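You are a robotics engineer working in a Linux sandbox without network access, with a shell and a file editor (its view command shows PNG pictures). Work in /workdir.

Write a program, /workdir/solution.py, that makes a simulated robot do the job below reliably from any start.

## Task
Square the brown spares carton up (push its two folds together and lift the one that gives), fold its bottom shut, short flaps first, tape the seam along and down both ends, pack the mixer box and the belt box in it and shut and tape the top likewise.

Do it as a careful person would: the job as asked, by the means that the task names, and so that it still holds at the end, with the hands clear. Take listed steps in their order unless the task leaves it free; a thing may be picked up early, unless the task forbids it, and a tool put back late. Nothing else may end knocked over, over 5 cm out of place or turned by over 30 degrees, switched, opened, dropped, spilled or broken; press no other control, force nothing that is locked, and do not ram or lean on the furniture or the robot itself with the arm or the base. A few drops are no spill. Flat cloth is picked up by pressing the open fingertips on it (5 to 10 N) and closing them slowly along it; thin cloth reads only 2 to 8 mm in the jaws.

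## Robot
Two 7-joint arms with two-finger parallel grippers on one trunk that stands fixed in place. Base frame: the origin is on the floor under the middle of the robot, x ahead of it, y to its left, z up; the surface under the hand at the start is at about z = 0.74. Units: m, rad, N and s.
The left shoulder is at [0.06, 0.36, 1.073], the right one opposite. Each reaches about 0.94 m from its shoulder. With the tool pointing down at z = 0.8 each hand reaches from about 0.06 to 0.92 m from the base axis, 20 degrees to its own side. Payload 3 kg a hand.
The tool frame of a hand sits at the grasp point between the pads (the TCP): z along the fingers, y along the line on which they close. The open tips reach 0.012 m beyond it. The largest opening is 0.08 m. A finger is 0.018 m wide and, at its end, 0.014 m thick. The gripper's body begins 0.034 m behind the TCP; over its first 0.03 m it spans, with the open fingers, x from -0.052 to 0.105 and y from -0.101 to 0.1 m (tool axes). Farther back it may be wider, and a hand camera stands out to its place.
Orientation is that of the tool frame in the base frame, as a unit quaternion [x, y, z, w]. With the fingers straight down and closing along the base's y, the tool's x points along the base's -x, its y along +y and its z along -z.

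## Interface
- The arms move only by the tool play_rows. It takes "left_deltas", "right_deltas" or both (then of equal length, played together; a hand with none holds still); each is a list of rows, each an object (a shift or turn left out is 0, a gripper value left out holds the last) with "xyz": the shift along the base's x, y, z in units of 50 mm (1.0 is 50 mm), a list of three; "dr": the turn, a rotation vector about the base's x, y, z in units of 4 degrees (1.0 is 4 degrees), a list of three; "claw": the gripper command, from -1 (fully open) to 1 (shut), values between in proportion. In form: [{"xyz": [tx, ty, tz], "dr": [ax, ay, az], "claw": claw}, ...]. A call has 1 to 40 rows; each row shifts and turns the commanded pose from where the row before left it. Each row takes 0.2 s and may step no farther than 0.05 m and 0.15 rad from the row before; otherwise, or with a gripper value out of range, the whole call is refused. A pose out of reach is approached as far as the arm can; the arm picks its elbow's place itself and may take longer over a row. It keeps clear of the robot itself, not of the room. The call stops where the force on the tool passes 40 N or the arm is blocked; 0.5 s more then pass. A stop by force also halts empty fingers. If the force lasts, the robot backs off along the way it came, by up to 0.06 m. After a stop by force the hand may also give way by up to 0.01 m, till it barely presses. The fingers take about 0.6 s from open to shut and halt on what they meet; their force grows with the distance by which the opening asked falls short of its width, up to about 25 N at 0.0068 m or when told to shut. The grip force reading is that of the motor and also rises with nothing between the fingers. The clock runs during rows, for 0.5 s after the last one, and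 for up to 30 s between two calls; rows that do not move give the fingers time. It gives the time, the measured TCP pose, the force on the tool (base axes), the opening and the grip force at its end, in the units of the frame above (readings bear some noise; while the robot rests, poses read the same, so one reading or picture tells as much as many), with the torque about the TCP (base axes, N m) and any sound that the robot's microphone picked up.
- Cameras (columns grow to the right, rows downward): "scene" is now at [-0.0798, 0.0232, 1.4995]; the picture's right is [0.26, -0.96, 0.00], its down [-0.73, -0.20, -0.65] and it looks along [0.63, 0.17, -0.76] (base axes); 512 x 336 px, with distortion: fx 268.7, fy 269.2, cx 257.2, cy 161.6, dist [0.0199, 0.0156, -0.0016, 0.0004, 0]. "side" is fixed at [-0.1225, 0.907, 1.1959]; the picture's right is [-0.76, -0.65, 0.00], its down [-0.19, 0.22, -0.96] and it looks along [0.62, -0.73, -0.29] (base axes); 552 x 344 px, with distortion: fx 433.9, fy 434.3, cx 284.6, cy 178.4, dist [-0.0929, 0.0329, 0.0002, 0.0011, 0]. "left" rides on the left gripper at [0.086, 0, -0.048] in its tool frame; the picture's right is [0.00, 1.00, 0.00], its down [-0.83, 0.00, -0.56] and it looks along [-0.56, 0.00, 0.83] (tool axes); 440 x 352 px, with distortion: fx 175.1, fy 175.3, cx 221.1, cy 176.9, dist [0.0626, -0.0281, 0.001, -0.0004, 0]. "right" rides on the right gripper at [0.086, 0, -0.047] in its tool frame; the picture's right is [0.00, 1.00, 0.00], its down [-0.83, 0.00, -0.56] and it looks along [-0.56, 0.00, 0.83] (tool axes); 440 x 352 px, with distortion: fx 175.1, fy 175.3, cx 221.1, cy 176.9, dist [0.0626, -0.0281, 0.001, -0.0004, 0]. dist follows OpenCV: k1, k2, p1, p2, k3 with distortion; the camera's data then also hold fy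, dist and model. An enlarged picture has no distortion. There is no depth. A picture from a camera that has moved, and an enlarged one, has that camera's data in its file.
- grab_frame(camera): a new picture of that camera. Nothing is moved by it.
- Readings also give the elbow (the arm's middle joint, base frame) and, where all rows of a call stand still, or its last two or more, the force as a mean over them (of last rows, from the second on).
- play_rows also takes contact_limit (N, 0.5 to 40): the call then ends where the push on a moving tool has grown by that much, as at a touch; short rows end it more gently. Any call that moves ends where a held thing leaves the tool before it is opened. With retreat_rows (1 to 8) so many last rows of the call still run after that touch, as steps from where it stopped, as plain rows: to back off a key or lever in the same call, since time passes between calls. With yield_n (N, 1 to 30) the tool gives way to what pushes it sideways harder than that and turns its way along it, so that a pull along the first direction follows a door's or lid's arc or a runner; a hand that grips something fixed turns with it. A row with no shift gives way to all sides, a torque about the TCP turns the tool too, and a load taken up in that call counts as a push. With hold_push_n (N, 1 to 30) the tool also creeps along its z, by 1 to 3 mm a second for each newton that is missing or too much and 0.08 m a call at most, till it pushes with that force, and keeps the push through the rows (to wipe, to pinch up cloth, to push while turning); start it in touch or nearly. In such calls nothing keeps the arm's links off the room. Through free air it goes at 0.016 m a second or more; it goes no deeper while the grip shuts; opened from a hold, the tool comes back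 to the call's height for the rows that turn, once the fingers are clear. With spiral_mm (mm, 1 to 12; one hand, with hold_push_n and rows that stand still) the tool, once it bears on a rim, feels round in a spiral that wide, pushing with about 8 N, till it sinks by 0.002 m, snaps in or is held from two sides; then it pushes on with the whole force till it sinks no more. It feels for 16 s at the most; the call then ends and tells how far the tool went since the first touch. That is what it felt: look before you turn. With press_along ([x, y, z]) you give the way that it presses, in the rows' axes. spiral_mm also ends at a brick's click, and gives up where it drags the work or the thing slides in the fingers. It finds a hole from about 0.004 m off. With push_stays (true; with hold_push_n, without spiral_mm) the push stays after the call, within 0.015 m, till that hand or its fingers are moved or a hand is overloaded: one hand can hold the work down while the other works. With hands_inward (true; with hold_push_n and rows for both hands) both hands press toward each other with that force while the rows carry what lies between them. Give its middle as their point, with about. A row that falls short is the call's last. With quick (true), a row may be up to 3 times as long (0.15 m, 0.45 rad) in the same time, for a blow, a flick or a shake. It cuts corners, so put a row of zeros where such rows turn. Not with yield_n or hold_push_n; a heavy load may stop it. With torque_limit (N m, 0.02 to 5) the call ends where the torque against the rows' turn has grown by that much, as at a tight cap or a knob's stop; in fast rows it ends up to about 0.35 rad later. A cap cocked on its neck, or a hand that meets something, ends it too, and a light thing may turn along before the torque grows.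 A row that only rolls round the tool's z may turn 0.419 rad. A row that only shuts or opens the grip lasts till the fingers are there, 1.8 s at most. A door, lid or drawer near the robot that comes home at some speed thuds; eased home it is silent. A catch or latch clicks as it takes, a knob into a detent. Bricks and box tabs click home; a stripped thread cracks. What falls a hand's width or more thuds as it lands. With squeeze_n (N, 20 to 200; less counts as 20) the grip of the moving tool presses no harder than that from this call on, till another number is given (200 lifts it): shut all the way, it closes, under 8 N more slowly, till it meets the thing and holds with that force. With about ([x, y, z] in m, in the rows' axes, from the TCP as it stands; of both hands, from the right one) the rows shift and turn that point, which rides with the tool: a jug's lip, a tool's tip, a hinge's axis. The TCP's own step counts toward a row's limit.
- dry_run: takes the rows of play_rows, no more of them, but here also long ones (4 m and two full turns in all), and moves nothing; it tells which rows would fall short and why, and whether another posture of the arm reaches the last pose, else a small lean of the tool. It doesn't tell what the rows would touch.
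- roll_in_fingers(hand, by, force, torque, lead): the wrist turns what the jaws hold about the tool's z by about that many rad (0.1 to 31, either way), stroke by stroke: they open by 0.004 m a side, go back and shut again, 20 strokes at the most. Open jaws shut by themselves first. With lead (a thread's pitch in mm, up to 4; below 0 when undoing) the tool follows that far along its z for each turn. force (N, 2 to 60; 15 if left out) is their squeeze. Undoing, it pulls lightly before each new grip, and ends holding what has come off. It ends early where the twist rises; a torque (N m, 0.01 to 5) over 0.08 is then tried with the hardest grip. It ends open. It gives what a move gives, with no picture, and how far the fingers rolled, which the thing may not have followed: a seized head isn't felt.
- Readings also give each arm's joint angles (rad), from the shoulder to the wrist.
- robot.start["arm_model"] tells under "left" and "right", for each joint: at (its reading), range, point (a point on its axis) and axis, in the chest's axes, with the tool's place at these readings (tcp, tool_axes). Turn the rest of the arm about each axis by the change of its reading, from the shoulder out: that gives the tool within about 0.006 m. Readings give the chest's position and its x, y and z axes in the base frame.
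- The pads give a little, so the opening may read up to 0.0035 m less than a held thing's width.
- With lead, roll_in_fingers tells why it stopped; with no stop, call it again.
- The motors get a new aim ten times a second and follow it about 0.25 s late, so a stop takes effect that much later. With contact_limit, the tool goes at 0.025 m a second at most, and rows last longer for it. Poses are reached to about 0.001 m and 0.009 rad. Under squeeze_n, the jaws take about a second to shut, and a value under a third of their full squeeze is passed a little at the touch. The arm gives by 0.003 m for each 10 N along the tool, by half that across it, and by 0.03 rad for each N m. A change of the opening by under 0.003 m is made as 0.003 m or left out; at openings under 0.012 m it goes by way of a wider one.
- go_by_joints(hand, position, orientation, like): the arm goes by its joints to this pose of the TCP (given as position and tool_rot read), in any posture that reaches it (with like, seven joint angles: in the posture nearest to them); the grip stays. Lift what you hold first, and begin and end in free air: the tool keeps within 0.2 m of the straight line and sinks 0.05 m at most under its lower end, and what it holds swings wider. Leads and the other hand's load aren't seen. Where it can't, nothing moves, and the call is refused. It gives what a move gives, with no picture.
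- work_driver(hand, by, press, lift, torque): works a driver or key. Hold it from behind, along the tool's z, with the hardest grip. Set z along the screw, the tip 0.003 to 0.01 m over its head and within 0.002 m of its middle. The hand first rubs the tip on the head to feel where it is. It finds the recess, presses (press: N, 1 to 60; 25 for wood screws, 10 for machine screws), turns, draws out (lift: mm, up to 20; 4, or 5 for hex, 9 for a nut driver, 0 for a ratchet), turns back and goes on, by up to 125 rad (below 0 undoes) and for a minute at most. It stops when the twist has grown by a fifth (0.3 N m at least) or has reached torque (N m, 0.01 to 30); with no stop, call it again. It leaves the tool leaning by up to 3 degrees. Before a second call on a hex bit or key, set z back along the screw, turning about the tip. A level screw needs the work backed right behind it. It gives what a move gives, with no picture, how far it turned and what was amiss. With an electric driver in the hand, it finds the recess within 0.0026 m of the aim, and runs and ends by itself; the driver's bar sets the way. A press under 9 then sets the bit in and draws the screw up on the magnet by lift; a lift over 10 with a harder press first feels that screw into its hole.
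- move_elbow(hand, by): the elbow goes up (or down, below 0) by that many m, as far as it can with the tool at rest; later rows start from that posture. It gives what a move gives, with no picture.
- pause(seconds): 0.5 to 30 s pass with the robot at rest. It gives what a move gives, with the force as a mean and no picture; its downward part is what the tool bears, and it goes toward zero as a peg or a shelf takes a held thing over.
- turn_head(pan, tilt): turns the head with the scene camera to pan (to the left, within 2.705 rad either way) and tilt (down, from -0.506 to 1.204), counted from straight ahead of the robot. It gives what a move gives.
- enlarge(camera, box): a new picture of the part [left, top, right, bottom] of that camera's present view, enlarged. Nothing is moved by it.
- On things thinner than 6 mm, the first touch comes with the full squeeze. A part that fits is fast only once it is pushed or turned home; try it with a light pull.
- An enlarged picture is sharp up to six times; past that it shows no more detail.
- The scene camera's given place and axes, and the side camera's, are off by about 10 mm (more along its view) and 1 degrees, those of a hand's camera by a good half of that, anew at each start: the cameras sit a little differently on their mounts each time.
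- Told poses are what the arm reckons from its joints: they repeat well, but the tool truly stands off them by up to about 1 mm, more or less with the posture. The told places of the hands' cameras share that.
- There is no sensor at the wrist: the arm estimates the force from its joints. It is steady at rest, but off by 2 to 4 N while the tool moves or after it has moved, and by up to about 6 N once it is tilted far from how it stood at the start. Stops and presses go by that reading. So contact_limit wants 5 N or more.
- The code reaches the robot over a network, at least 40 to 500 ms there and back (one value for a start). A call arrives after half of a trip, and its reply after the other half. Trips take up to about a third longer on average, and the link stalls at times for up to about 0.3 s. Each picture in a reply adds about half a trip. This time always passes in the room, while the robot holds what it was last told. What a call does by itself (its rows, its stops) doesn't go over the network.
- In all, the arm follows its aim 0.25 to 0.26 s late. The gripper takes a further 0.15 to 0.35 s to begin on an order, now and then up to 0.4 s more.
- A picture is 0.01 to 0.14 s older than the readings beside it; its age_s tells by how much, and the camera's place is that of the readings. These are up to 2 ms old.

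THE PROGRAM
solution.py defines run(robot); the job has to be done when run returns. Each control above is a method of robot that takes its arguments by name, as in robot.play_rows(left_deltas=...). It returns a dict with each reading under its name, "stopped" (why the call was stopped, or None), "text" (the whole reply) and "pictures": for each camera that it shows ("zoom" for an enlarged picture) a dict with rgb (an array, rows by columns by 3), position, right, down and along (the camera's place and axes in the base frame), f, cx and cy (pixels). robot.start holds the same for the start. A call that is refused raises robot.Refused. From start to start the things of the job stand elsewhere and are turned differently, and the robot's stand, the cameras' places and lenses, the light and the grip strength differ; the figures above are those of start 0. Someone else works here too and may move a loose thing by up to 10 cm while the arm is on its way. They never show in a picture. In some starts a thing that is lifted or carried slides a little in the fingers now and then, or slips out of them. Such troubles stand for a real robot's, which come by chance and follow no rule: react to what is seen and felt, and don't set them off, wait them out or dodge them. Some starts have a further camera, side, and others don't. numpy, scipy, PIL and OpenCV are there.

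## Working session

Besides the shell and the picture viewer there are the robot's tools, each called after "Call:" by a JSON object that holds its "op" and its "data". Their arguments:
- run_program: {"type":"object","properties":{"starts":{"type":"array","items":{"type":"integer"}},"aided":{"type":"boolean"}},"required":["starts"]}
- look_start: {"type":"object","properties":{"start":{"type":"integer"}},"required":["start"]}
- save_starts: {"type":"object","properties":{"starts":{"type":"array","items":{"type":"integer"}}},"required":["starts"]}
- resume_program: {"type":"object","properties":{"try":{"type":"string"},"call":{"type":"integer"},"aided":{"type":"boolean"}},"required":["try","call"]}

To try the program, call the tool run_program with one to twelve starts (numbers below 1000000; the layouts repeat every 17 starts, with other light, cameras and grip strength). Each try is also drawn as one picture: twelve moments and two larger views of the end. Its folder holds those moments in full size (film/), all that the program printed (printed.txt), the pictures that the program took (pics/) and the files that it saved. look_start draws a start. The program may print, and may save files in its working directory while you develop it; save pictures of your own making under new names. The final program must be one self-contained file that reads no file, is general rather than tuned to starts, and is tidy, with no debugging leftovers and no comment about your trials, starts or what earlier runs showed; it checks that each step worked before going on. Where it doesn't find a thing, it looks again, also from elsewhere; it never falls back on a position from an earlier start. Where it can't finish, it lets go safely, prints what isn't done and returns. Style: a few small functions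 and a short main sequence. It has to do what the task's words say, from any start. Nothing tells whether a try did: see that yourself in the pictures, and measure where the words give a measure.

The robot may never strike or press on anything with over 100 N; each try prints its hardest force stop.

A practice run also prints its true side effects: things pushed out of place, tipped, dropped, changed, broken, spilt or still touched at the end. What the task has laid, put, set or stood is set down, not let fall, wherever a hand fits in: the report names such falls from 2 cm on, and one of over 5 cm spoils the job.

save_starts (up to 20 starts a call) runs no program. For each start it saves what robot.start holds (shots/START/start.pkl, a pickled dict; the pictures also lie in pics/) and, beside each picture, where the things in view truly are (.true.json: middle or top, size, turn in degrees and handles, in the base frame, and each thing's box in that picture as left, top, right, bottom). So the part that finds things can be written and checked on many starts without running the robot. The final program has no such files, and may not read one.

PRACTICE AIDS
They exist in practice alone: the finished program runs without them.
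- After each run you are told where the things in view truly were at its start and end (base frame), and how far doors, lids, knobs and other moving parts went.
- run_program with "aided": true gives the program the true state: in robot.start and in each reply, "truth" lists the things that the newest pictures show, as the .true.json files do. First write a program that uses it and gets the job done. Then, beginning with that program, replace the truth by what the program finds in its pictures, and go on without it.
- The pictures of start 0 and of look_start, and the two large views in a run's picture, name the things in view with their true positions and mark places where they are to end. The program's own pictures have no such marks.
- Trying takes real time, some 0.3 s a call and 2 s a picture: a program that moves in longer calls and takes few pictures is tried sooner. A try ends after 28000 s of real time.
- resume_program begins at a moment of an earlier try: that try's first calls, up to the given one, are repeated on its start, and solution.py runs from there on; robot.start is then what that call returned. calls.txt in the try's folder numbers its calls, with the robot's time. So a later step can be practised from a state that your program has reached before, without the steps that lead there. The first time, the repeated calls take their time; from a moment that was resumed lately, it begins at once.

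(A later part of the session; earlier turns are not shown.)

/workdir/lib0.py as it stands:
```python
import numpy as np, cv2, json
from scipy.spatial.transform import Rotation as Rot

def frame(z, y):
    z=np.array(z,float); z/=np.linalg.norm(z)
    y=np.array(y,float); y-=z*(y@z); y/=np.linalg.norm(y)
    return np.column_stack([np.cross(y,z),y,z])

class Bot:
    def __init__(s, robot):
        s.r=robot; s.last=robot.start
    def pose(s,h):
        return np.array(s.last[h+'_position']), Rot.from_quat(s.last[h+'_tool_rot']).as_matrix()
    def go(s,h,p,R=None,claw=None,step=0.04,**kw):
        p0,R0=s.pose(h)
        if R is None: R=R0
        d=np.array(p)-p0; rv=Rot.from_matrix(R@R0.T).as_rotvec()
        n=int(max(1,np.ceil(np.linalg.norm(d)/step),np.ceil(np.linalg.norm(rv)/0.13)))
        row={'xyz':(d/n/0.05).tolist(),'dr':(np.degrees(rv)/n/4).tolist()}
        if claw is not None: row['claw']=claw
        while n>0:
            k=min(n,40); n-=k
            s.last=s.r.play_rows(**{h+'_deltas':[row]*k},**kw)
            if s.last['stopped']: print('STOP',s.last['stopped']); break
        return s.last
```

```bash
cd /workdir; ls -R runs/002_start1; cat runs/002_start1/calls.txt; head -c 4500 runs/002_start1/printed.txt
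```

```text
runs/002_start1:
calls.txt
film
film.png
pics
printed.txt
solution.py

runs/002_start1/film:
00_0s.png
01_0s.png
02_5s.png
03_5s.png
04_5s.png
05_10s.png
06_10s.png
07_17s.png
08_17s.png
09_17s.png
10_21s.png
11_21s.png

runs/002_start1/pics:
000_left.json
000_left.png
000_right.json
000_right.png
000_scene.json
000_scene.png
000_side.json
000_side.png
003_scene.json
003_scene.png
004_zoom.json
004_zoom.png
005_right.json
005_right.png
007_right.json
007_right.png
008_zoom.json
008_zoom.png
009_zoom.json
009_zoom.png
011_side.json
011_side.png
014_right.json
014_right.png
016_right.json
016_right.png
1 3.1 s play_rows
2 4.8 s play_rows
3 5.1 s grab_frame
4 5.7 s enlarge
5 6.3 s grab_frame
6 8.9 s play_rows
7 9.3 s grab_frame
8 9.8 s enlarge
9 10.4 s enlarge
10 10.9 s grab_frame
11 17.2 s play_rows
12 17.6 s grab_frame
13 20.0 s play_rows
14 20.4 s grab_frame
[{"name": "brown spares carton", "centre": [0.585, -0.035, 0.742], "size": [0.22, 0.101, 0.004], "yaw": -90.0, "tilt": 0, "foot_top_z": [0.74, 0.743]}, {"name": "mixer box", "centre": [0.559, 0.243, 0.759], "size": [0.13, 0.05, 0.038], "yaw": 63.0, "tilt": 0, "foot_top_z": [0.74, 0.778]}, {"name": "brown spares carton inside", "top": [0.54, -0.035, 0.818], "size": [0.208, 0.138], "yaw": -90.0}, {"name": "belt box", "centre": [0.736, 0.246, 0.757], "size": [0.1, 0.054, 0.034], "yaw": 80.0, "tilt": 0, "foot_top_z": [0.74, 0.774]}, {"name": "brown spares carton back wall", "centre": [0.585, -0.185, 0.751], "moves": "turns", "axis": [-1.0, 0.0, 0.0], "pivot": [0.585, -0.295, 0.749], "now": 178.0, "shut_open": [90.0, 0.0]}, {"name": "brown spares carton back top flap", "centre": [0.674, -0.185, 0.751], "handles": [[0.704, -0.185, 0.751]], "moves": "turns", "axis": [0.0, 1.0, 0.0], "pivot": [0.636, -0.185, 0.751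], "now": 0.0, "shut_open": [90.0, 0.0]}, {"name": "brown spares carton right wall", "centre": [0.585, -0.22, 0.744], "moves": "turns", "axis": [-1.0, 0.0, 0.0], "pivot": [0.585, -0.145, 0.743], "now": 2.0, "shut_open": [90.0, 0.0]}, {"name": "brown spares carton right top flap", "centre": [0.67, -0.22, 0.744], "handles": [[0.7, -0.22, 0.744]], "moves": "turns", "axis": [0.0, -1.0, 0.03], "pivot": [0.632, -0.22, 0.744], "now": -0.0, "shut_open": [90.0, 0.0]}, {"name": "brown spares carton back bottom flap", "centre": [0.496, -0.185, 0.751], "handles": [[0.466, -0.221, 0.751]], "moves": "turns", "axis": [0.0, -1.0, 0.0], "pivot": [0.534, -0.185, 0.751], "now": 0.0, "shut_open": [90.0, 0.0]}, {"name": "brown spares carton front top flap", "centre": [0.674, -0.035, 0.742], "handles": [[0.704, -0.035, 0.742]], "moves": "turns", "axis": [0.0, -1.0, 0.0], "pivot": [0.636, -0.035, 0.742], "now": 0.0, "shut_open": [90.0, 0.0]}, {"name": "brown spares carton left wall", "centre": [0.585, 0.0, 0.748], "moves": "turns", "axis": [-1.0, 0.0, 0.0], "pivot": [0.585, -0.075, 0.749], "now": 2.0, "shut_open": [90.0, 0.0]}, {"name": "brown spares carton right bottom flap", "centre": [0.5, -0.22, 0.744], "handles": [[0.47, -0.196, 0.744]], "moves": "turns", "axis": [0.0, 1.0, -0.03], "pivot": [0.538, -0.22, 0.744], "now": -0.0, "shut_open": [90.0, 0.0]}, {"name": "brown spares carton left top flap", "centre": [0.67, 0.0, 0.748], "handles": [[0.7, 0.0, 0.748]], "moves": "turns", "axis": [0.0, 1.0, -0.03], "pivot": [0.632, 0.0, 0.748], "now": 0.0, "shut_open": [90.0, 0.0]}, {"name": "brown spares carton front bottom flap", "centre": [0.496, -0.035, 0.742], "handles": [[0.466, 0.0, 0.742]], "moves": "turns", "axis": [0.0, 1.0, 0.0], "pivot": [0.534, -0.035, 0.742], "now": 0.0, "shut_open": [90.0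, 0.0]}, {"name": "brown spares carton left bottom flap", "centre": [0.5, 0.0, 0.748], "handles": [[0.47, -0.024, 0.749]], "moves": "turns", "axis": [0.0, -1.0, 0.03], "pivot": [0.538, 0.0, 0.748], "now": 0.0, "shut_open": [90.0, 0.0]}, {"name": "red tape gun", "centre": [0.619, -0.436, 0.769], "size": [0.307, 0.125, 0.058], "yaw": 10.0, "tilt": 0, "foot_top_z": [0.74, 0.798], "handles": [[0.53, -0.47, 0.769]]}]
['Refused', 'start']
time_s: 3.1
left_position: [0.4896, 0.2837, 1.0074]
left_tool_rot: [0.002, 1.0, 0.001, -0.001]
left_force: [0.0, -0.5, 1.5]
left_wrist_torque: [0.12, 0.05, -0.1]
left_finger_gap: 0.0799
left_finger_force: 0.1
left_joint angles: [0.075, -0.25, 0.099, 2.522, 0.031, 0.871, 0.148]
left_elbow: [0.0611, 0.3519, 1.3991]
right_position: [0.5509, -0.4387, 1.0002]
right_tool_rot: [0.001, 1.0, 0.0, 0.0]
right_force: [-0.4, -0.8, 0.8]
right_wrist_torque: [0.25, -0.23, 0.04]
right_finger_gap: 0.0799
right_finger_force: 0.0
right_joint angles: [0.026, -0.063, -0.185, 2.339, -0.014, 0.864, -0.147]
right_elbow: [0.1221, -0.374, 1.3931]
right joints allow a turn about the tool's z of: [2.094, -3.491]
chest position: [0.0001, -0.0, 1.0731]
chest axes: [[1.0, 0.0, 0.0], [0.0, 1.0, 0.0], [0.0, 0.0, 1.0]]
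head pan, tilt: [0.033, 0.815]
dict_keys(['stopped', 'text', 'time_s', 'left_position', 'left_tool_rot', 'left_force', 'left_wrist_torque', 'left_finger_gap', 'left_finger_force', 'left_joint angles', 'left_elbow', 'right_position', 'right_tool_rot', 'right_force', 'right_wrist_torque', 'right_finger_gap', 'right_finger_force', 'right_joint angles', 'right_elbow', "right joints allow a turn about the tool's z of", 'chest position', 'chest axes', 'head pan, tilt', 'truth', 'pictures']) dict_keys([])
taken
4.80 times; it has an f, cx and cy 
```

View /workdir/runs/002_start1/film.png

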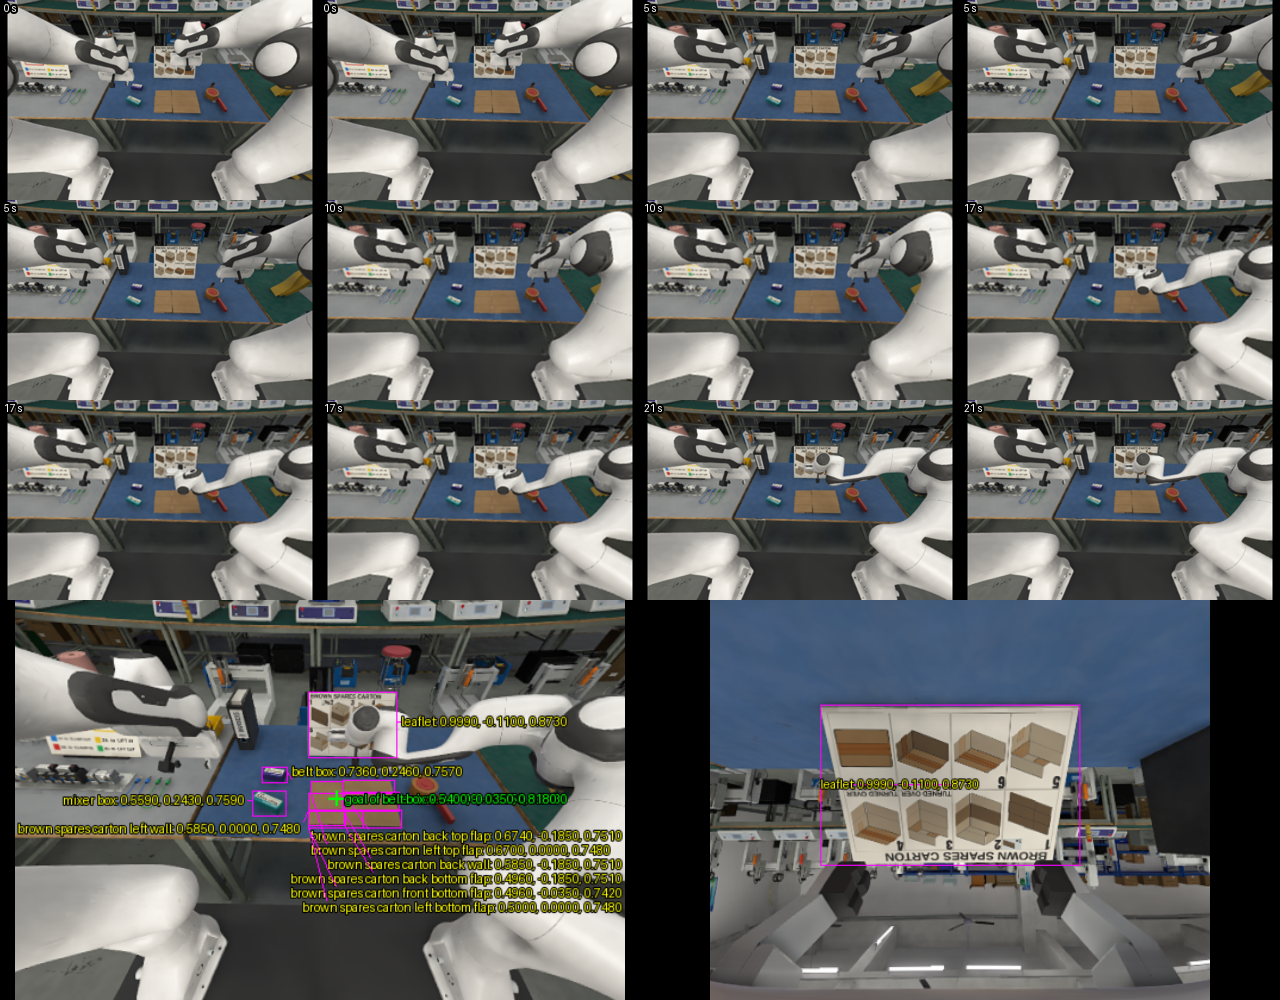

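```bash
cd /workdir; cat > mont.py <<'E'
import sys,cv2,numpy as np
def mont(files,out,cols=3,w=520):
    ims=[]
    for f in files:
        im=cv2.imread(f) if isinstance(f,str) else f
        s=w/im.shape[1]; im=cv2.resize(im,None,fx=s,fy=s,interpolation=cv2.INTER_CUBIC if s>1 else cv2.INTER_AREA)
        im=cv2.resize(im,(w,im.shape[0]))
        if isinstance(f,str): cv2.putText(im,f.split('/')[-1][:-4],(3,14),0,0.5,(0,255,255),1)
        ims.append(im)
    rows=[]
    for i in range(0,len(ims),cols):
        r=ims[i:i+cols]; h=max(a.shape[0] for a in r)
        r=[np.vstack([a,np.zeros((h-a.shape[0],w,3),np.uint8)]) for a in r]+[np.zeros((h,w,3),np.uint8)]*(cols-len(r))
        rows.append(np.hstack(r))
    cv2.imwrite(out,np.vstack(rows))
if __name__=='__main__':
    mont(sys.argv[3:],'/workdir/pics/m.png',int(sys.argv[1]),int(sys.argv[2]))
E
P=runs/002_start1/pics; python3 mont.py 2 700 $P/004_zoom.png $P/005_right.png $P/008_zoom.png $P/009_zoom.png
```

```text
(no output)
```

View /workdir/pics/m.png

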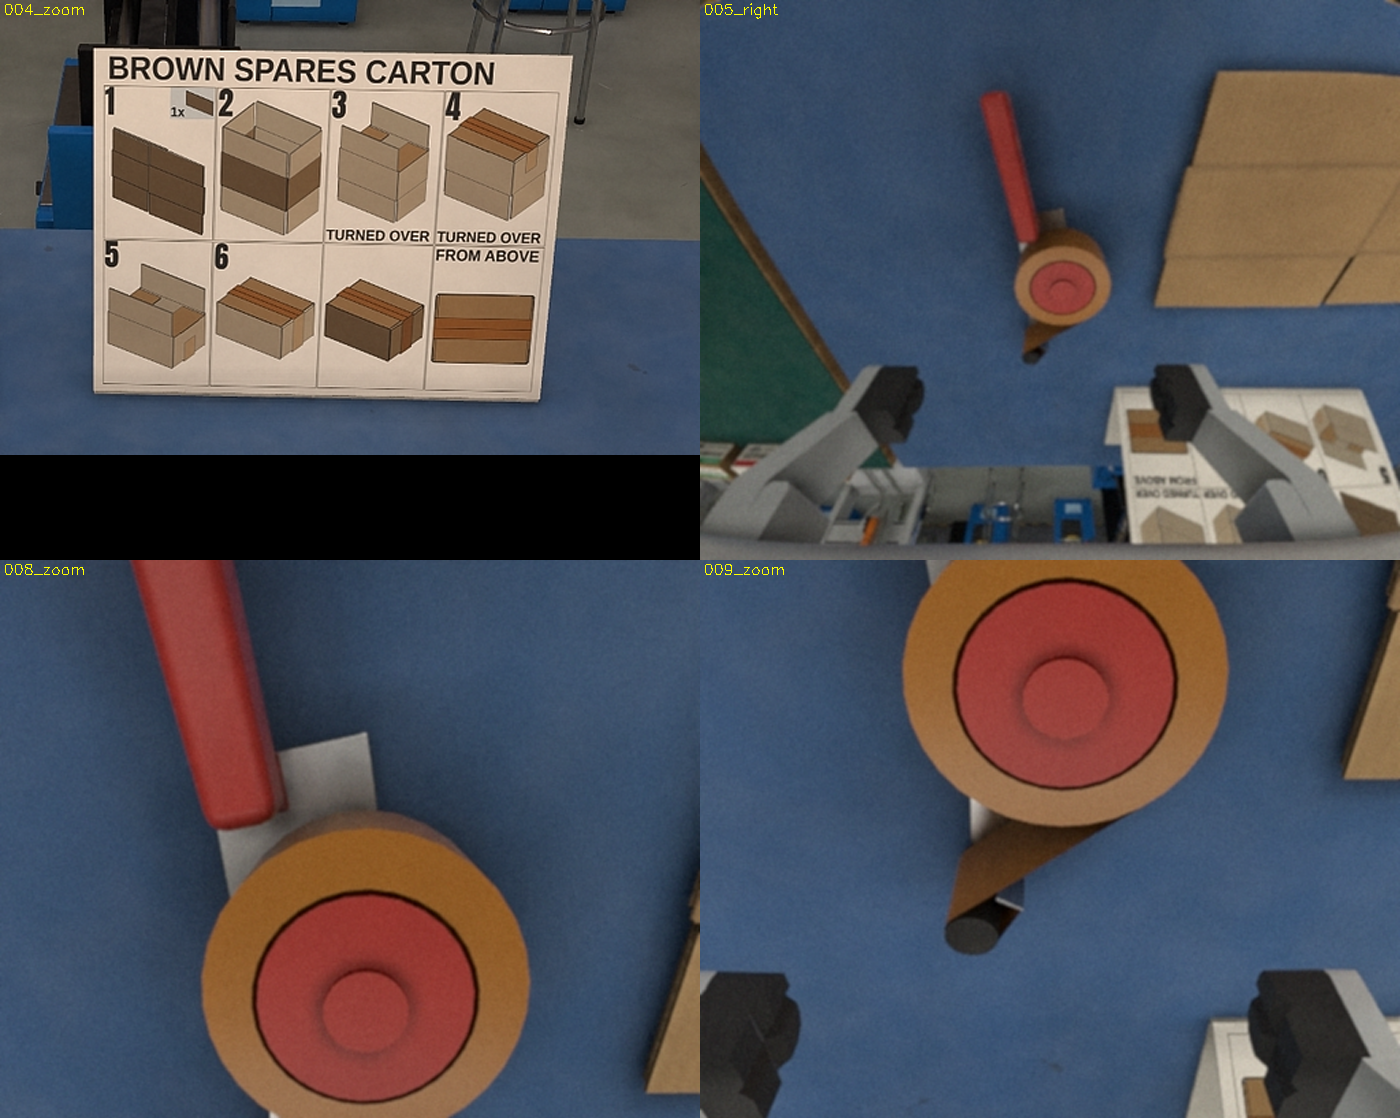

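```bash
cd /workdir; cat >> lib0.py <<'E'
def lookpose(cam, target, up=(0,0,1)):
    """tool pose whose camera stands at cam and looks at target"""
    a=np.array(target,float)-cam; a/=np.linalg.norm(a)
    r=np.cross(a,up); r/=np.linalg.norm(r); d=np.cross(a,r)
    C=np.column_stack([r,d,a]); Ct=np.array([[0,1,0],[-0.827,0,-0.562],[-0.562,0,0.827]]).T
    R=Rot.from_matrix(C@Ct.T).as_matrix()
    return np.array(cam)-R@np.array([0.086,0,-0.047]),R
def proj(pic,P):
    P=np.atleast_2d(P)-pic['position']
    x=P@pic['right']/(P@pic['along']); y=P@pic['down']/(P@pic['along'])
    if 'dist' in pic and pic['dist'] is not None:
        k1,k2,p1,p2,k3=pic['dist']; r2=x*x+y*y; k=1+k1*r2+k2*r2*r2+k3*r2**3
        x,y=x*k+2*p1*x*y+p2*(r2+2*x*x), y*k+p1*(r2+2*y*y)+2*p2*x*y
    return np.column_stack([pic['cx']+pic['f']*x,pic['cy']+pic.get('fy',pic['f'])*y])
def zoom(b,cam,P,rad):
    pic=b.r.grab_frame(camera=cam)['pictures'][cam]
    u=proj(pic,P)[0]; k=rad*pic['f']/((np.array(P)-pic['position'])@pic['along'])
    h,w=pic['rgb'].shape[:2]
    box=[int(max(0,u[0]-k*1.25)),int(max(0,u[1]-k)),int(min(w,u[0]+k*1.25)),int(min(h,u[1]+k))]
    return b.r.enlarge(camera=cam,box=box)
E
cat lib0.py > solution.py; cat >> solution.py <<'E'

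def run(robot):
    b=Bot(robot)
    T=np.array([0.745,-0.41,0.769])
    D=frame([0,0,-1],[0,1,0])
    # straight down on the head of the gun
    p,R=lookpose(T+[0,0,0.22],T,(-1,0,0)); b.go('right',p,R); zoom(b,'right',T,0.045)
    G=np.array([0.62,-0.43,0.769])
    p,R=lookpose(G+[0,0,0.33],G,(-1,0,0)); b.go('right',p,R); zoom(b,'right',G,0.18)
    # from the left side, low
    b.go('right',[0.7,-0.25,1.0],D)
    p,R=lookpose(T+[0.0,0.2,0.12],T,(0,0,-1)); print(p,R); b.go('right',p+[0,0,0.1],R);  b.go('right',p,R); zoom(b,'right',T,0.05)
    zoom(b,'right',G,0.15)
    b.go('right',[0.7,-0.4,1.05],D)
    p,R=lookpose(T+[0.0,-0.2,0.12],T,(0,0,-1)); print(p,R); b.go('right',p+[0,0,0.1],R);  b.go('right',p,R); zoom(b,'right',T,0.05)
    zoom(b,'right',G,0.15)
    b.go('right',[0.6,-0.2,1.05],D)
    b.go('right',[0.55,-0.1,0.95],D)
    H=np.array([0.55,-0.1,1.0])
    p,R=lookpose(H+[0,0.4,0.0],H,(0,0,-1)); b.go('left',p,R); print(b.last['text']); zoom(b,'left',H,0.13)
    b.go('right',[0.55,-0.1,0.95],frame([0,0,-1],[-1,0,0])); zoom(b,'left',H,0.13)
    b.go('right',[0.55,-0.1,0.95],frame([0,0,-1],[-1,0,0]),claw=1); b.go('right',[0.55,-0.1,0.95],claw=1); zoom(b,'left',H,0.13)
    zoom(b,'left',H-[0,0,0.04],0.05)
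E
```

```text
(no output)
```

Call:
{"op": "run_program", "data": {"starts": [1]}}

```text
start 1: the program ran to its end; ended at 46 s after 34 calls; force stops 0; side effects: none; picture: runs/003_start1/film.png
truly, at the start (base frame, m): brown spares carton middle [0.585, -0.035, 0.742], turned -90.0 degrees; mixer box middle [0.559, 0.243, 0.759], turned 63.0 degrees; brown spares carton inside top [0.54, -0.035, 0.818], turned -90.0 degrees; belt box middle [0.736, 0.246, 0.757], turned 80.0 degrees; brown spares carton back wall middle [0.585, -0.185, 0.751], turned to 178.0 degrees (shut 90.0, open 0.0); brown spares carton back top flap middle [0.674, -0.185, 0.751], turned to 0.0 degrees (shut 90.0, open 0.0); brown spares carton right wall middle [0.585, -0.22, 0.744], turned to 2.0 degrees (shut 90.0, open 0.0); brown spares carton right top flap middle [0.67, -0.22, 0.744], turned to -0.0 degrees (shut 90.0, open 0.0); brown spares carton back bottom flap middle [0.496, -0.185, 0.751], turned to 0.0 degrees (shut 90.0, open 0.0); brown spares carton front top flap middle [0.674, -0.035, 0.742], turned to 0.0 degrees (shut 90.0, open 0.0); brown spares carton left wall middle [0.585, 0.0, 0.748], turned to 2.0 degrees (shut 90.0, open 0.0); brown spares carton right bottom flap middle [0.5, -0.22, 0.744], turned to -0.0 degrees (shut 90.0, open 0.0); brown spares carton left top flap middle [0.67, 0.0, 0.748], turned to 0.0 degrees (shut 90.0, open 0.0); brown spares carton front bottom flap middle [0.496, -0.035, 0.742], turned to 0.0 degrees (shut 90.0, open 0.0); brown spares carton left bottom flap middle [0.5, 0.0, 0.748], turned to 0.0 degrees (shut 90.0, open 0.0); red tape gun middle [0.619, -0.436, 0.769], turned 10.0 degrees
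truly, at the end (base frame, m): mixer box middle [0.559, 0.243, 0.759], turned 63.0 degrees; brown spares carton inside top [0.54, -0.035, 0.818], turned -90.0 degrees; belt box middle [0.736, 0.246, 0.757], turned 80.0 degrees; brown spares carton back wall middle [0.585, -0.185, 0.751], turned to 178.0 degrees (shut 90.0, open 0.0); brown spares carton back bottom flap middle [0.496, -0.185, 0.751], turned to 0.0 degrees (shut 90.0, open 0.0); brown spares carton front bottom flap middle [0.496, -0.035, 0.742], turned to 0.0 degrees (shut 90.0, open 0.0); brown spares carton left wall middle [0.585, 0.0, 0.748], turned to 2.0 degrees (shut 90.0, open 0.0); brown spares carton left bottom flap middle [0.5, 0.0, 0.748], turned to 0.0 degrees (shut 90.0, open 0.0); brown spares carton right wall middle [0.585, -0.22, 0.744], turned to 2.0 degrees (shut 90.0, open 0.0); brown spares carton right bottom flap middle [0.5, -0.22, 0.744], turned to -0.0 degrees (shut 90.0, open 0.0); brown spares carton back top flap middle [0.674, -0.185, 0.751], turned to 0.0 degrees (shut 90.0, open 0.0); brown spares carton front top flap middle [0.674, -0.035, 0.742], turned to 0.0 degrees (shut 90.0, open 0.0); brown spares carton left top flap middle [0.67, 0.0, 0.748], turned to 0.0 degrees (shut 90.0, open 0.0); brown spares carton right top flap middle [0.67, -0.22, 0.744], turned to -0.0 degrees (shut 90.0, open 0.0); red tape gun middle [0.619, -0.436, 0.769], turned 10.0 degrees
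truly, parts that move: brown spares carton back wall turns from 90 (shut) to 0 (open) degrees: 178 at the start, 178 to 178 on the way, 178 at the end; brown spares carton back top flap turns from 90 (shut) to 0 (open) degrees: 0 at the start, 0 to 0 on the way, 0 at the end; brown spares carton right wall turns from 90 (shut) to 0 (open) degrees: 2 at the start, 2 to 2 on the way, 2 at the end; brown spares carton right top flap turns from 90 (shut) to 0 (open) degrees: -0 at the start, -0 to -0 on the way, -0 at the end; brown spares carton back bottom flap turns from 90 (shut) to 0 (open) degrees: 0 at the start, 0 to 0 on the way, 0 at the end; brown spares carton front top flap turns from 90 (shut) to 0 (open) degrees: 0 at the start, 0 to 0 on the way, 0 at the end; brown spares carton left wall turns from 90 (shut) to 0 (open) degrees: 2 at the start, 2 to 2 on the way, 2 at the end; brown spares carton right bottom flap turns from 90 (shut) to 0 (open) degrees: -0 at the start, -0 to -0 on the way, -0 at the end
[ 0.745      -0.30778742  0.88247151] [[ 1.66533454e-16  1.00000000e+00 -2.77555756e-17]
 [ 9.07502021e-01 -1.66533454e-16 -4.20047713e-01]
 [-4.20047713e-01  2.77555756e-17 -9.07502021e-01]]
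[ 0.745      -0.51221258  0.88247151] [[ 1.66533454e-16 -1.00000000e+00 -2.77555756e-17]
 [-9.07502021e-01 -1.66533454e-16  4.20047713e-01]
 [-4.20047713e-01 -2.77555756e-17 -9.07502021e-01]]
time_s: 35.6
left_position: [0.5502, 0.2141, 1.0458]
left_tool_rot: [0.627, 0.623, -0.329, 0.331]
left_force: [-0.7, 0.3, -0.6]
left_wrist_torque: [-0.11, 0.03, 0.21]
left_finger_gap: 0.0799
left_finger_force: 0.2
left_joint angles: [0.475, -0.035, -0.461, 2.311, 1.087, 1.176, -2.183]
left_elbow: [0.1328, 0.364, 1.3911]
right_position: [0.5494, -0.1, 0.9493]
right_tool_rot: [0.001, 1.0, 0.002, -0.001]
right_force: [0.1, -0.3, 0.5]
right_wrist_torque: [0.03, -0.14, -0.05]
right_finger_gap: 0.0799
right_finger_force: 0.0
right_joint angles: [0.244, 0.182, 0.246, 2.18, -0.058, 0.785, 0.529]
right_elbow: [0.187, -0.308, 1.3689]
left joints allow a turn about the tool's z of: [1.396, -4.189]
chest position: [0.0, -0.0, 1.0731]
chest axes: [[1.0, 0.0, 0.0001], [0.0, 1.0, 0.0], [-0.0001, 0.0, 1.0]]
head pan, tilt: [0.033, 0.815]
```

```bash
cd /workdir; P=runs/003_start1/pics; ls $P/*zoom.png; python3 mont.py 3 600 $(ls $P/*zoom.png | head -6); cp pics/m.png pics/m1.png;  python3 mont.py 2 700 $(ls $P/*zoom.png | tail -4)
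```

```text
runs/003_start1/pics/003_zoom.png
runs/003_start1/pics/007_zoom.png
runs/003_start1/pics/013_zoom.png
runs/003_start1/pics/015_zoom.png
runs/003_start1/pics/022_zoom.png
runs/003_start1/pics/024_zoom.png
runs/003_start1/pics/031_zoom.png
runs/003_start1/pics/035_zoom.png
runs/003_start1/pics/039_zoom.png
runs/003_start1/pics/042_zoom.png
```

View /workdir/pics/m1.png

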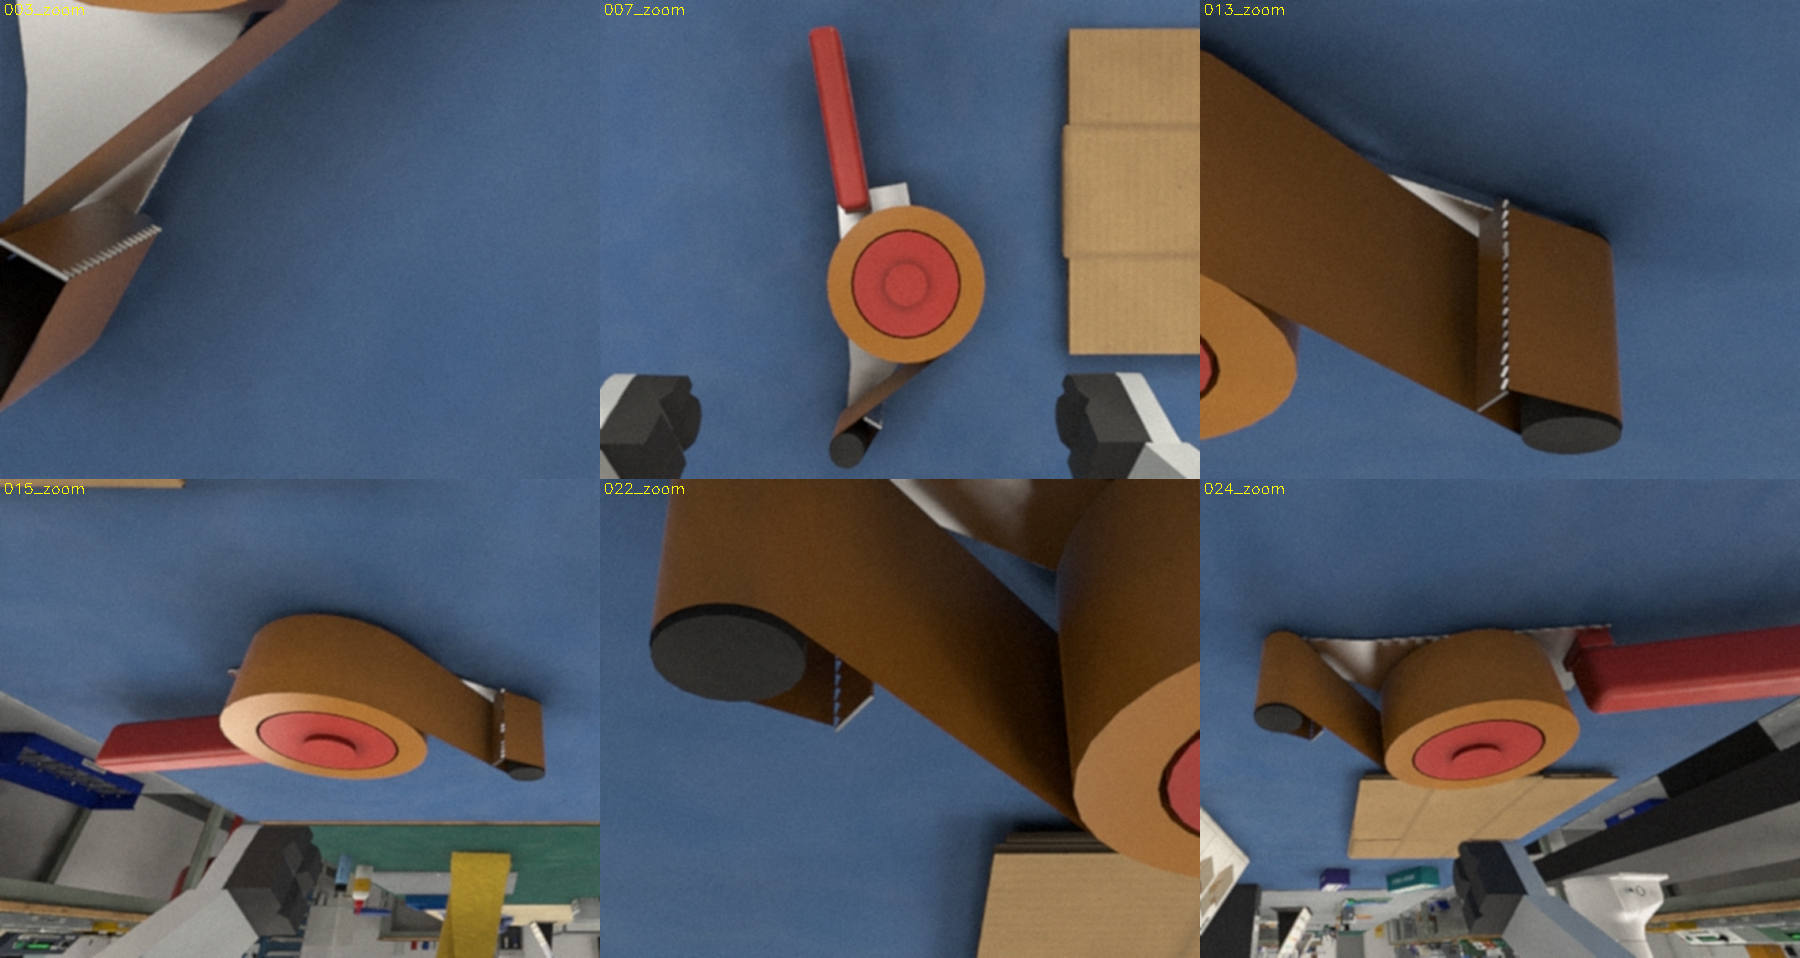

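View /workdir/pics/m.png

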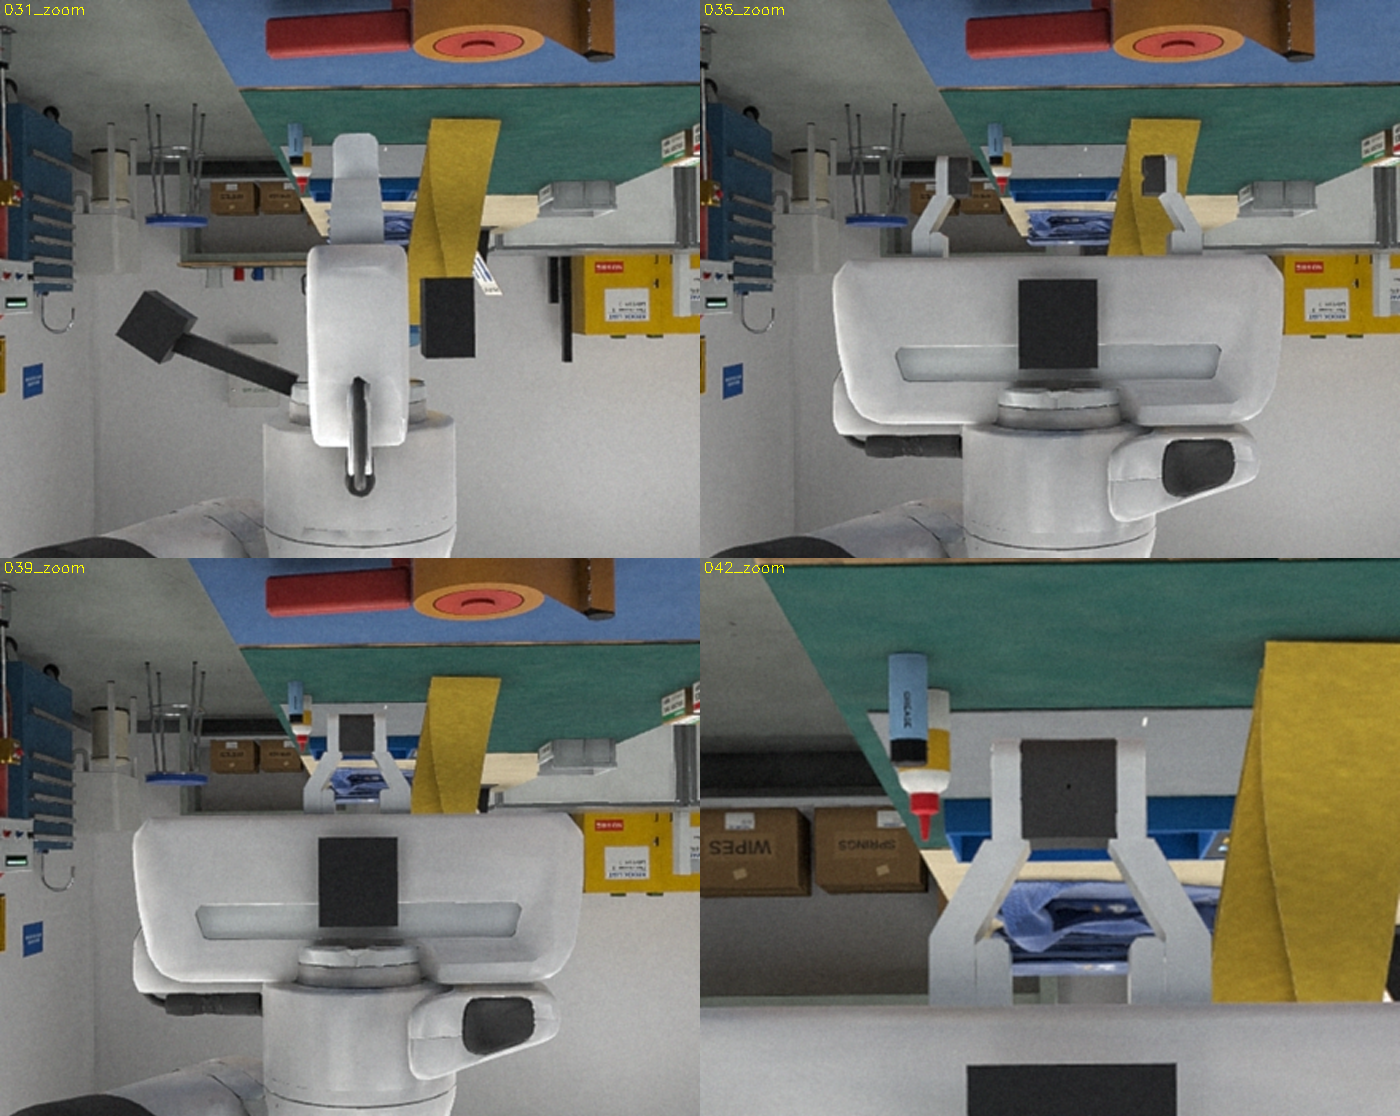

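```bash
cd /workdir; cat > vis.py <<'E'
import json,cv2,numpy as np
def load(f):
    p=json.load(open(f[:-4]+'.json')); p={k:(np.array(v) if isinstance(v,list) else v) for k,v in p.items()}
    p['rgb']=cv2.imread(f)[...,::-1].copy(); return p
def ray(p,uv):
    uv=np.atleast_2d(np.array(uv,float))
    K=np.array([[p['f'],0,p['cx']],[0,p.get('fy',p['f']),p['cy']],[0,0,1]])
    n=cv2.undistortPoints(uv[:,None],K,np.array(p.get('dist',np.zeros(5)),float))[:,0]
    return p['along']+n[:,:1]*p['right']+n[:,1:]*p['down']
def hit(p,uv,n,d):
    r=ray(p,uv); n=np.array(n,float); return p['position']+r*((d-p['position']@n)/(r@n))[:,None]
def proj(pic,P):
    P=np.atleast_2d(P)-pic['position']
    x=P@pic['right']/(P@pic['along']); y=P@pic['down']/(P@pic['along'])
    if 'dist' in pic:
        k1,k2,p1,p2,k3=pic['dist']; r2=x*x+y*y; k=1+k1*r2+k2*r2*r2+k3*r2**3
        x,y=x*k+2*p1*x*y+p2*(r2+2*x*x), y*k+p1*(r2+2*y*y)+2*p2*x*y
    return np.column_stack([pic['cx']+pic['f']*x,pic['cy']+pic.get('fy',pic['f'])*y])
def ortho(p,o,ex,ey,w,h,res):
    g=np.mgrid[0:h,0:w]; P=np.array(o)+g[1][...,None]*res*np.array(ex)+g[0][...,None]*res*np.array(ey)
    uv=proj(p,P.reshape(-1,3)).reshape(h,w,2).astype(np.float32)
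    return cv2.remap(p['rgb'],uv[...,0],uv[...,1],cv2.INTER_CUBIC)
E
python3 - <<'E'
from vis import *
P='runs/003_start1/pics/'
np.set_printoptions(precision=4,suppress=True)
p=load(P+'007_zoom.png'); print(p['rgb'].shape, {k:v for k,v in p.items() if k!='rgb'})
a=np.radians(10); u=np.array([np.cos(a),np.sin(a),0]); v=np.array([-np.sin(a),np.cos(a),0]); H=np.array([0.53,-0.47,0])
ims=[]
for z in (0.795,0.784):
    o=H+[0,0,z]-0.08*u+0.1*v
    im=ortho(p,o,u,-v,1360,560,0.00025).copy()
    for i in range(0,1360,40):
        cv2.line(im,(i,0),(i,560 if i%80==0 else 10),(255,255,255) if i%80 else (90,140,200),1); 
        if i%80==0: cv2.putText(im,str(i//4-80),(i+2,22),0,0.4,(255,255,0),1)
    for j in range(0,560,80):
        cv2.line(im,(0,j),(1360,j),(90,140,200),1); cv2.putText(im,str(100-j//4),(2,j+12),0,0.4,(255,255,0),1)
    ims.append(im)
cv2.imwrite('pics/m.png',np.vstack(ims)[...,::-1])
# hand
p=load(P+'031_zoom.png'); s=p['rgb'].shape[1]/700
def tool(uv,y,rot=False):
    Q=hit(p,np.array(uv)*s,[0,1,0],-0.1+y)-[0.5494,-0.1,0.9493]
    return np.column_stack([-Q[:,0],-Q[:,2]]) if not rot else Q[:,[0,2]]*[1,-1]
print('body',tool([[307,247],[409,247],[312,445],[407,445]],0.1))
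print('finger',tool([[334,135],[378,135],[330,240],[384,240]],0.054))
print('cam',tool([[116,334],[152,291],[195,317],[163,362],[297,385]],0.012))
print('block',tool([[421,279],[475,279],[421,357],[475,357]],0.016))
print('link7',tool([[263,425],[455,425],[291,385],[426,385]],0.0))
p=load(P+'039_zoom.png')
print('body',tool(np.array([[134,840],[150,816],[583,840],[570,816],[150,970],[570,970],[134,985],[145,1000],[261,1015],[558,1020],[410,1075],[262,990],[455,990]])-[0,558],0.0,True))
print('block',tool(np.array([[319,838],[398,926]])-[0,558],0.05,True))
p=load(P+'042_zoom.png');s=p['rgb'].shape[1]/700
print('finger',tool(np.array([[991,742],[1144,742],[991,838],[1144,838],[930,935],[1210,935],[930,1003],[1022,742],[1116,838]])-[700,558],0.009,True))
E
```

```text
(351, 440, 3) {'position': array([ 0.6199, -0.4296,  1.0992]), 'right': array([ 0.0006,  1.    , -0.0018]), 'down': array([ 1.    , -0.0006,  0.003 ]), 'along': array([ 0.003 , -0.0018, -1.    ]), 'f': 327.0, 'cx': 220.8, 'cy': 178.0, 'age_s': 0.045}
body [[ 0.0153 -0.0389]
 [-0.0204 -0.0391]
 [ 0.0137 -0.1083]
 [-0.0195 -0.1084]]
finger [[ 0.0065  0.0083]
 [-0.0112  0.0082]
 [ 0.0083 -0.0341]
 [-0.0135 -0.0342]]
cam [[ 0.1061 -0.0742]
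 [ 0.0898 -0.0548]
 [ 0.0704 -0.0666]
 [ 0.0849 -0.0869]
 [ 0.0244 -0.0975]]
block [[-0.0315 -0.0497]
 [-0.0557 -0.0498]
 [-0.0314 -0.0846]
 [-0.0556 -0.0847]]
link7 [[ 0.041  -0.1174]
 [-0.0485 -0.1177]
 [ 0.0279 -0.0988]
 [-0.035  -0.099 ]]
body [[-0.101  -0.0506]
 [-0.0935 -0.0395]
 [ 0.1083 -0.0513]
 [ 0.1023 -0.0401]
 [-0.0937 -0.1112]
 [ 0.102  -0.1118]
 [-0.1012 -0.1182]
 [-0.096  -0.1252]
 [-0.042  -0.1323]
 [ 0.0964 -0.1351]
 [ 0.0273 -0.1605]
 [-0.0415 -0.1207]
 [ 0.0484 -0.121 ]]
block [[-0.0129 -0.0502]
 [ 0.0192 -0.0862]]
finger [[-0.0104  0.0061]
 [ 0.0161  0.006 ]
 [-0.0105 -0.0106]
 [ 0.016  -0.0107]
 [-0.0211 -0.0273]
 [ 0.0274 -0.0275]
 [-0.0211 -0.0391]
 [-0.0051  0.006 ]
 [ 0.0112 -0.0106]]
```

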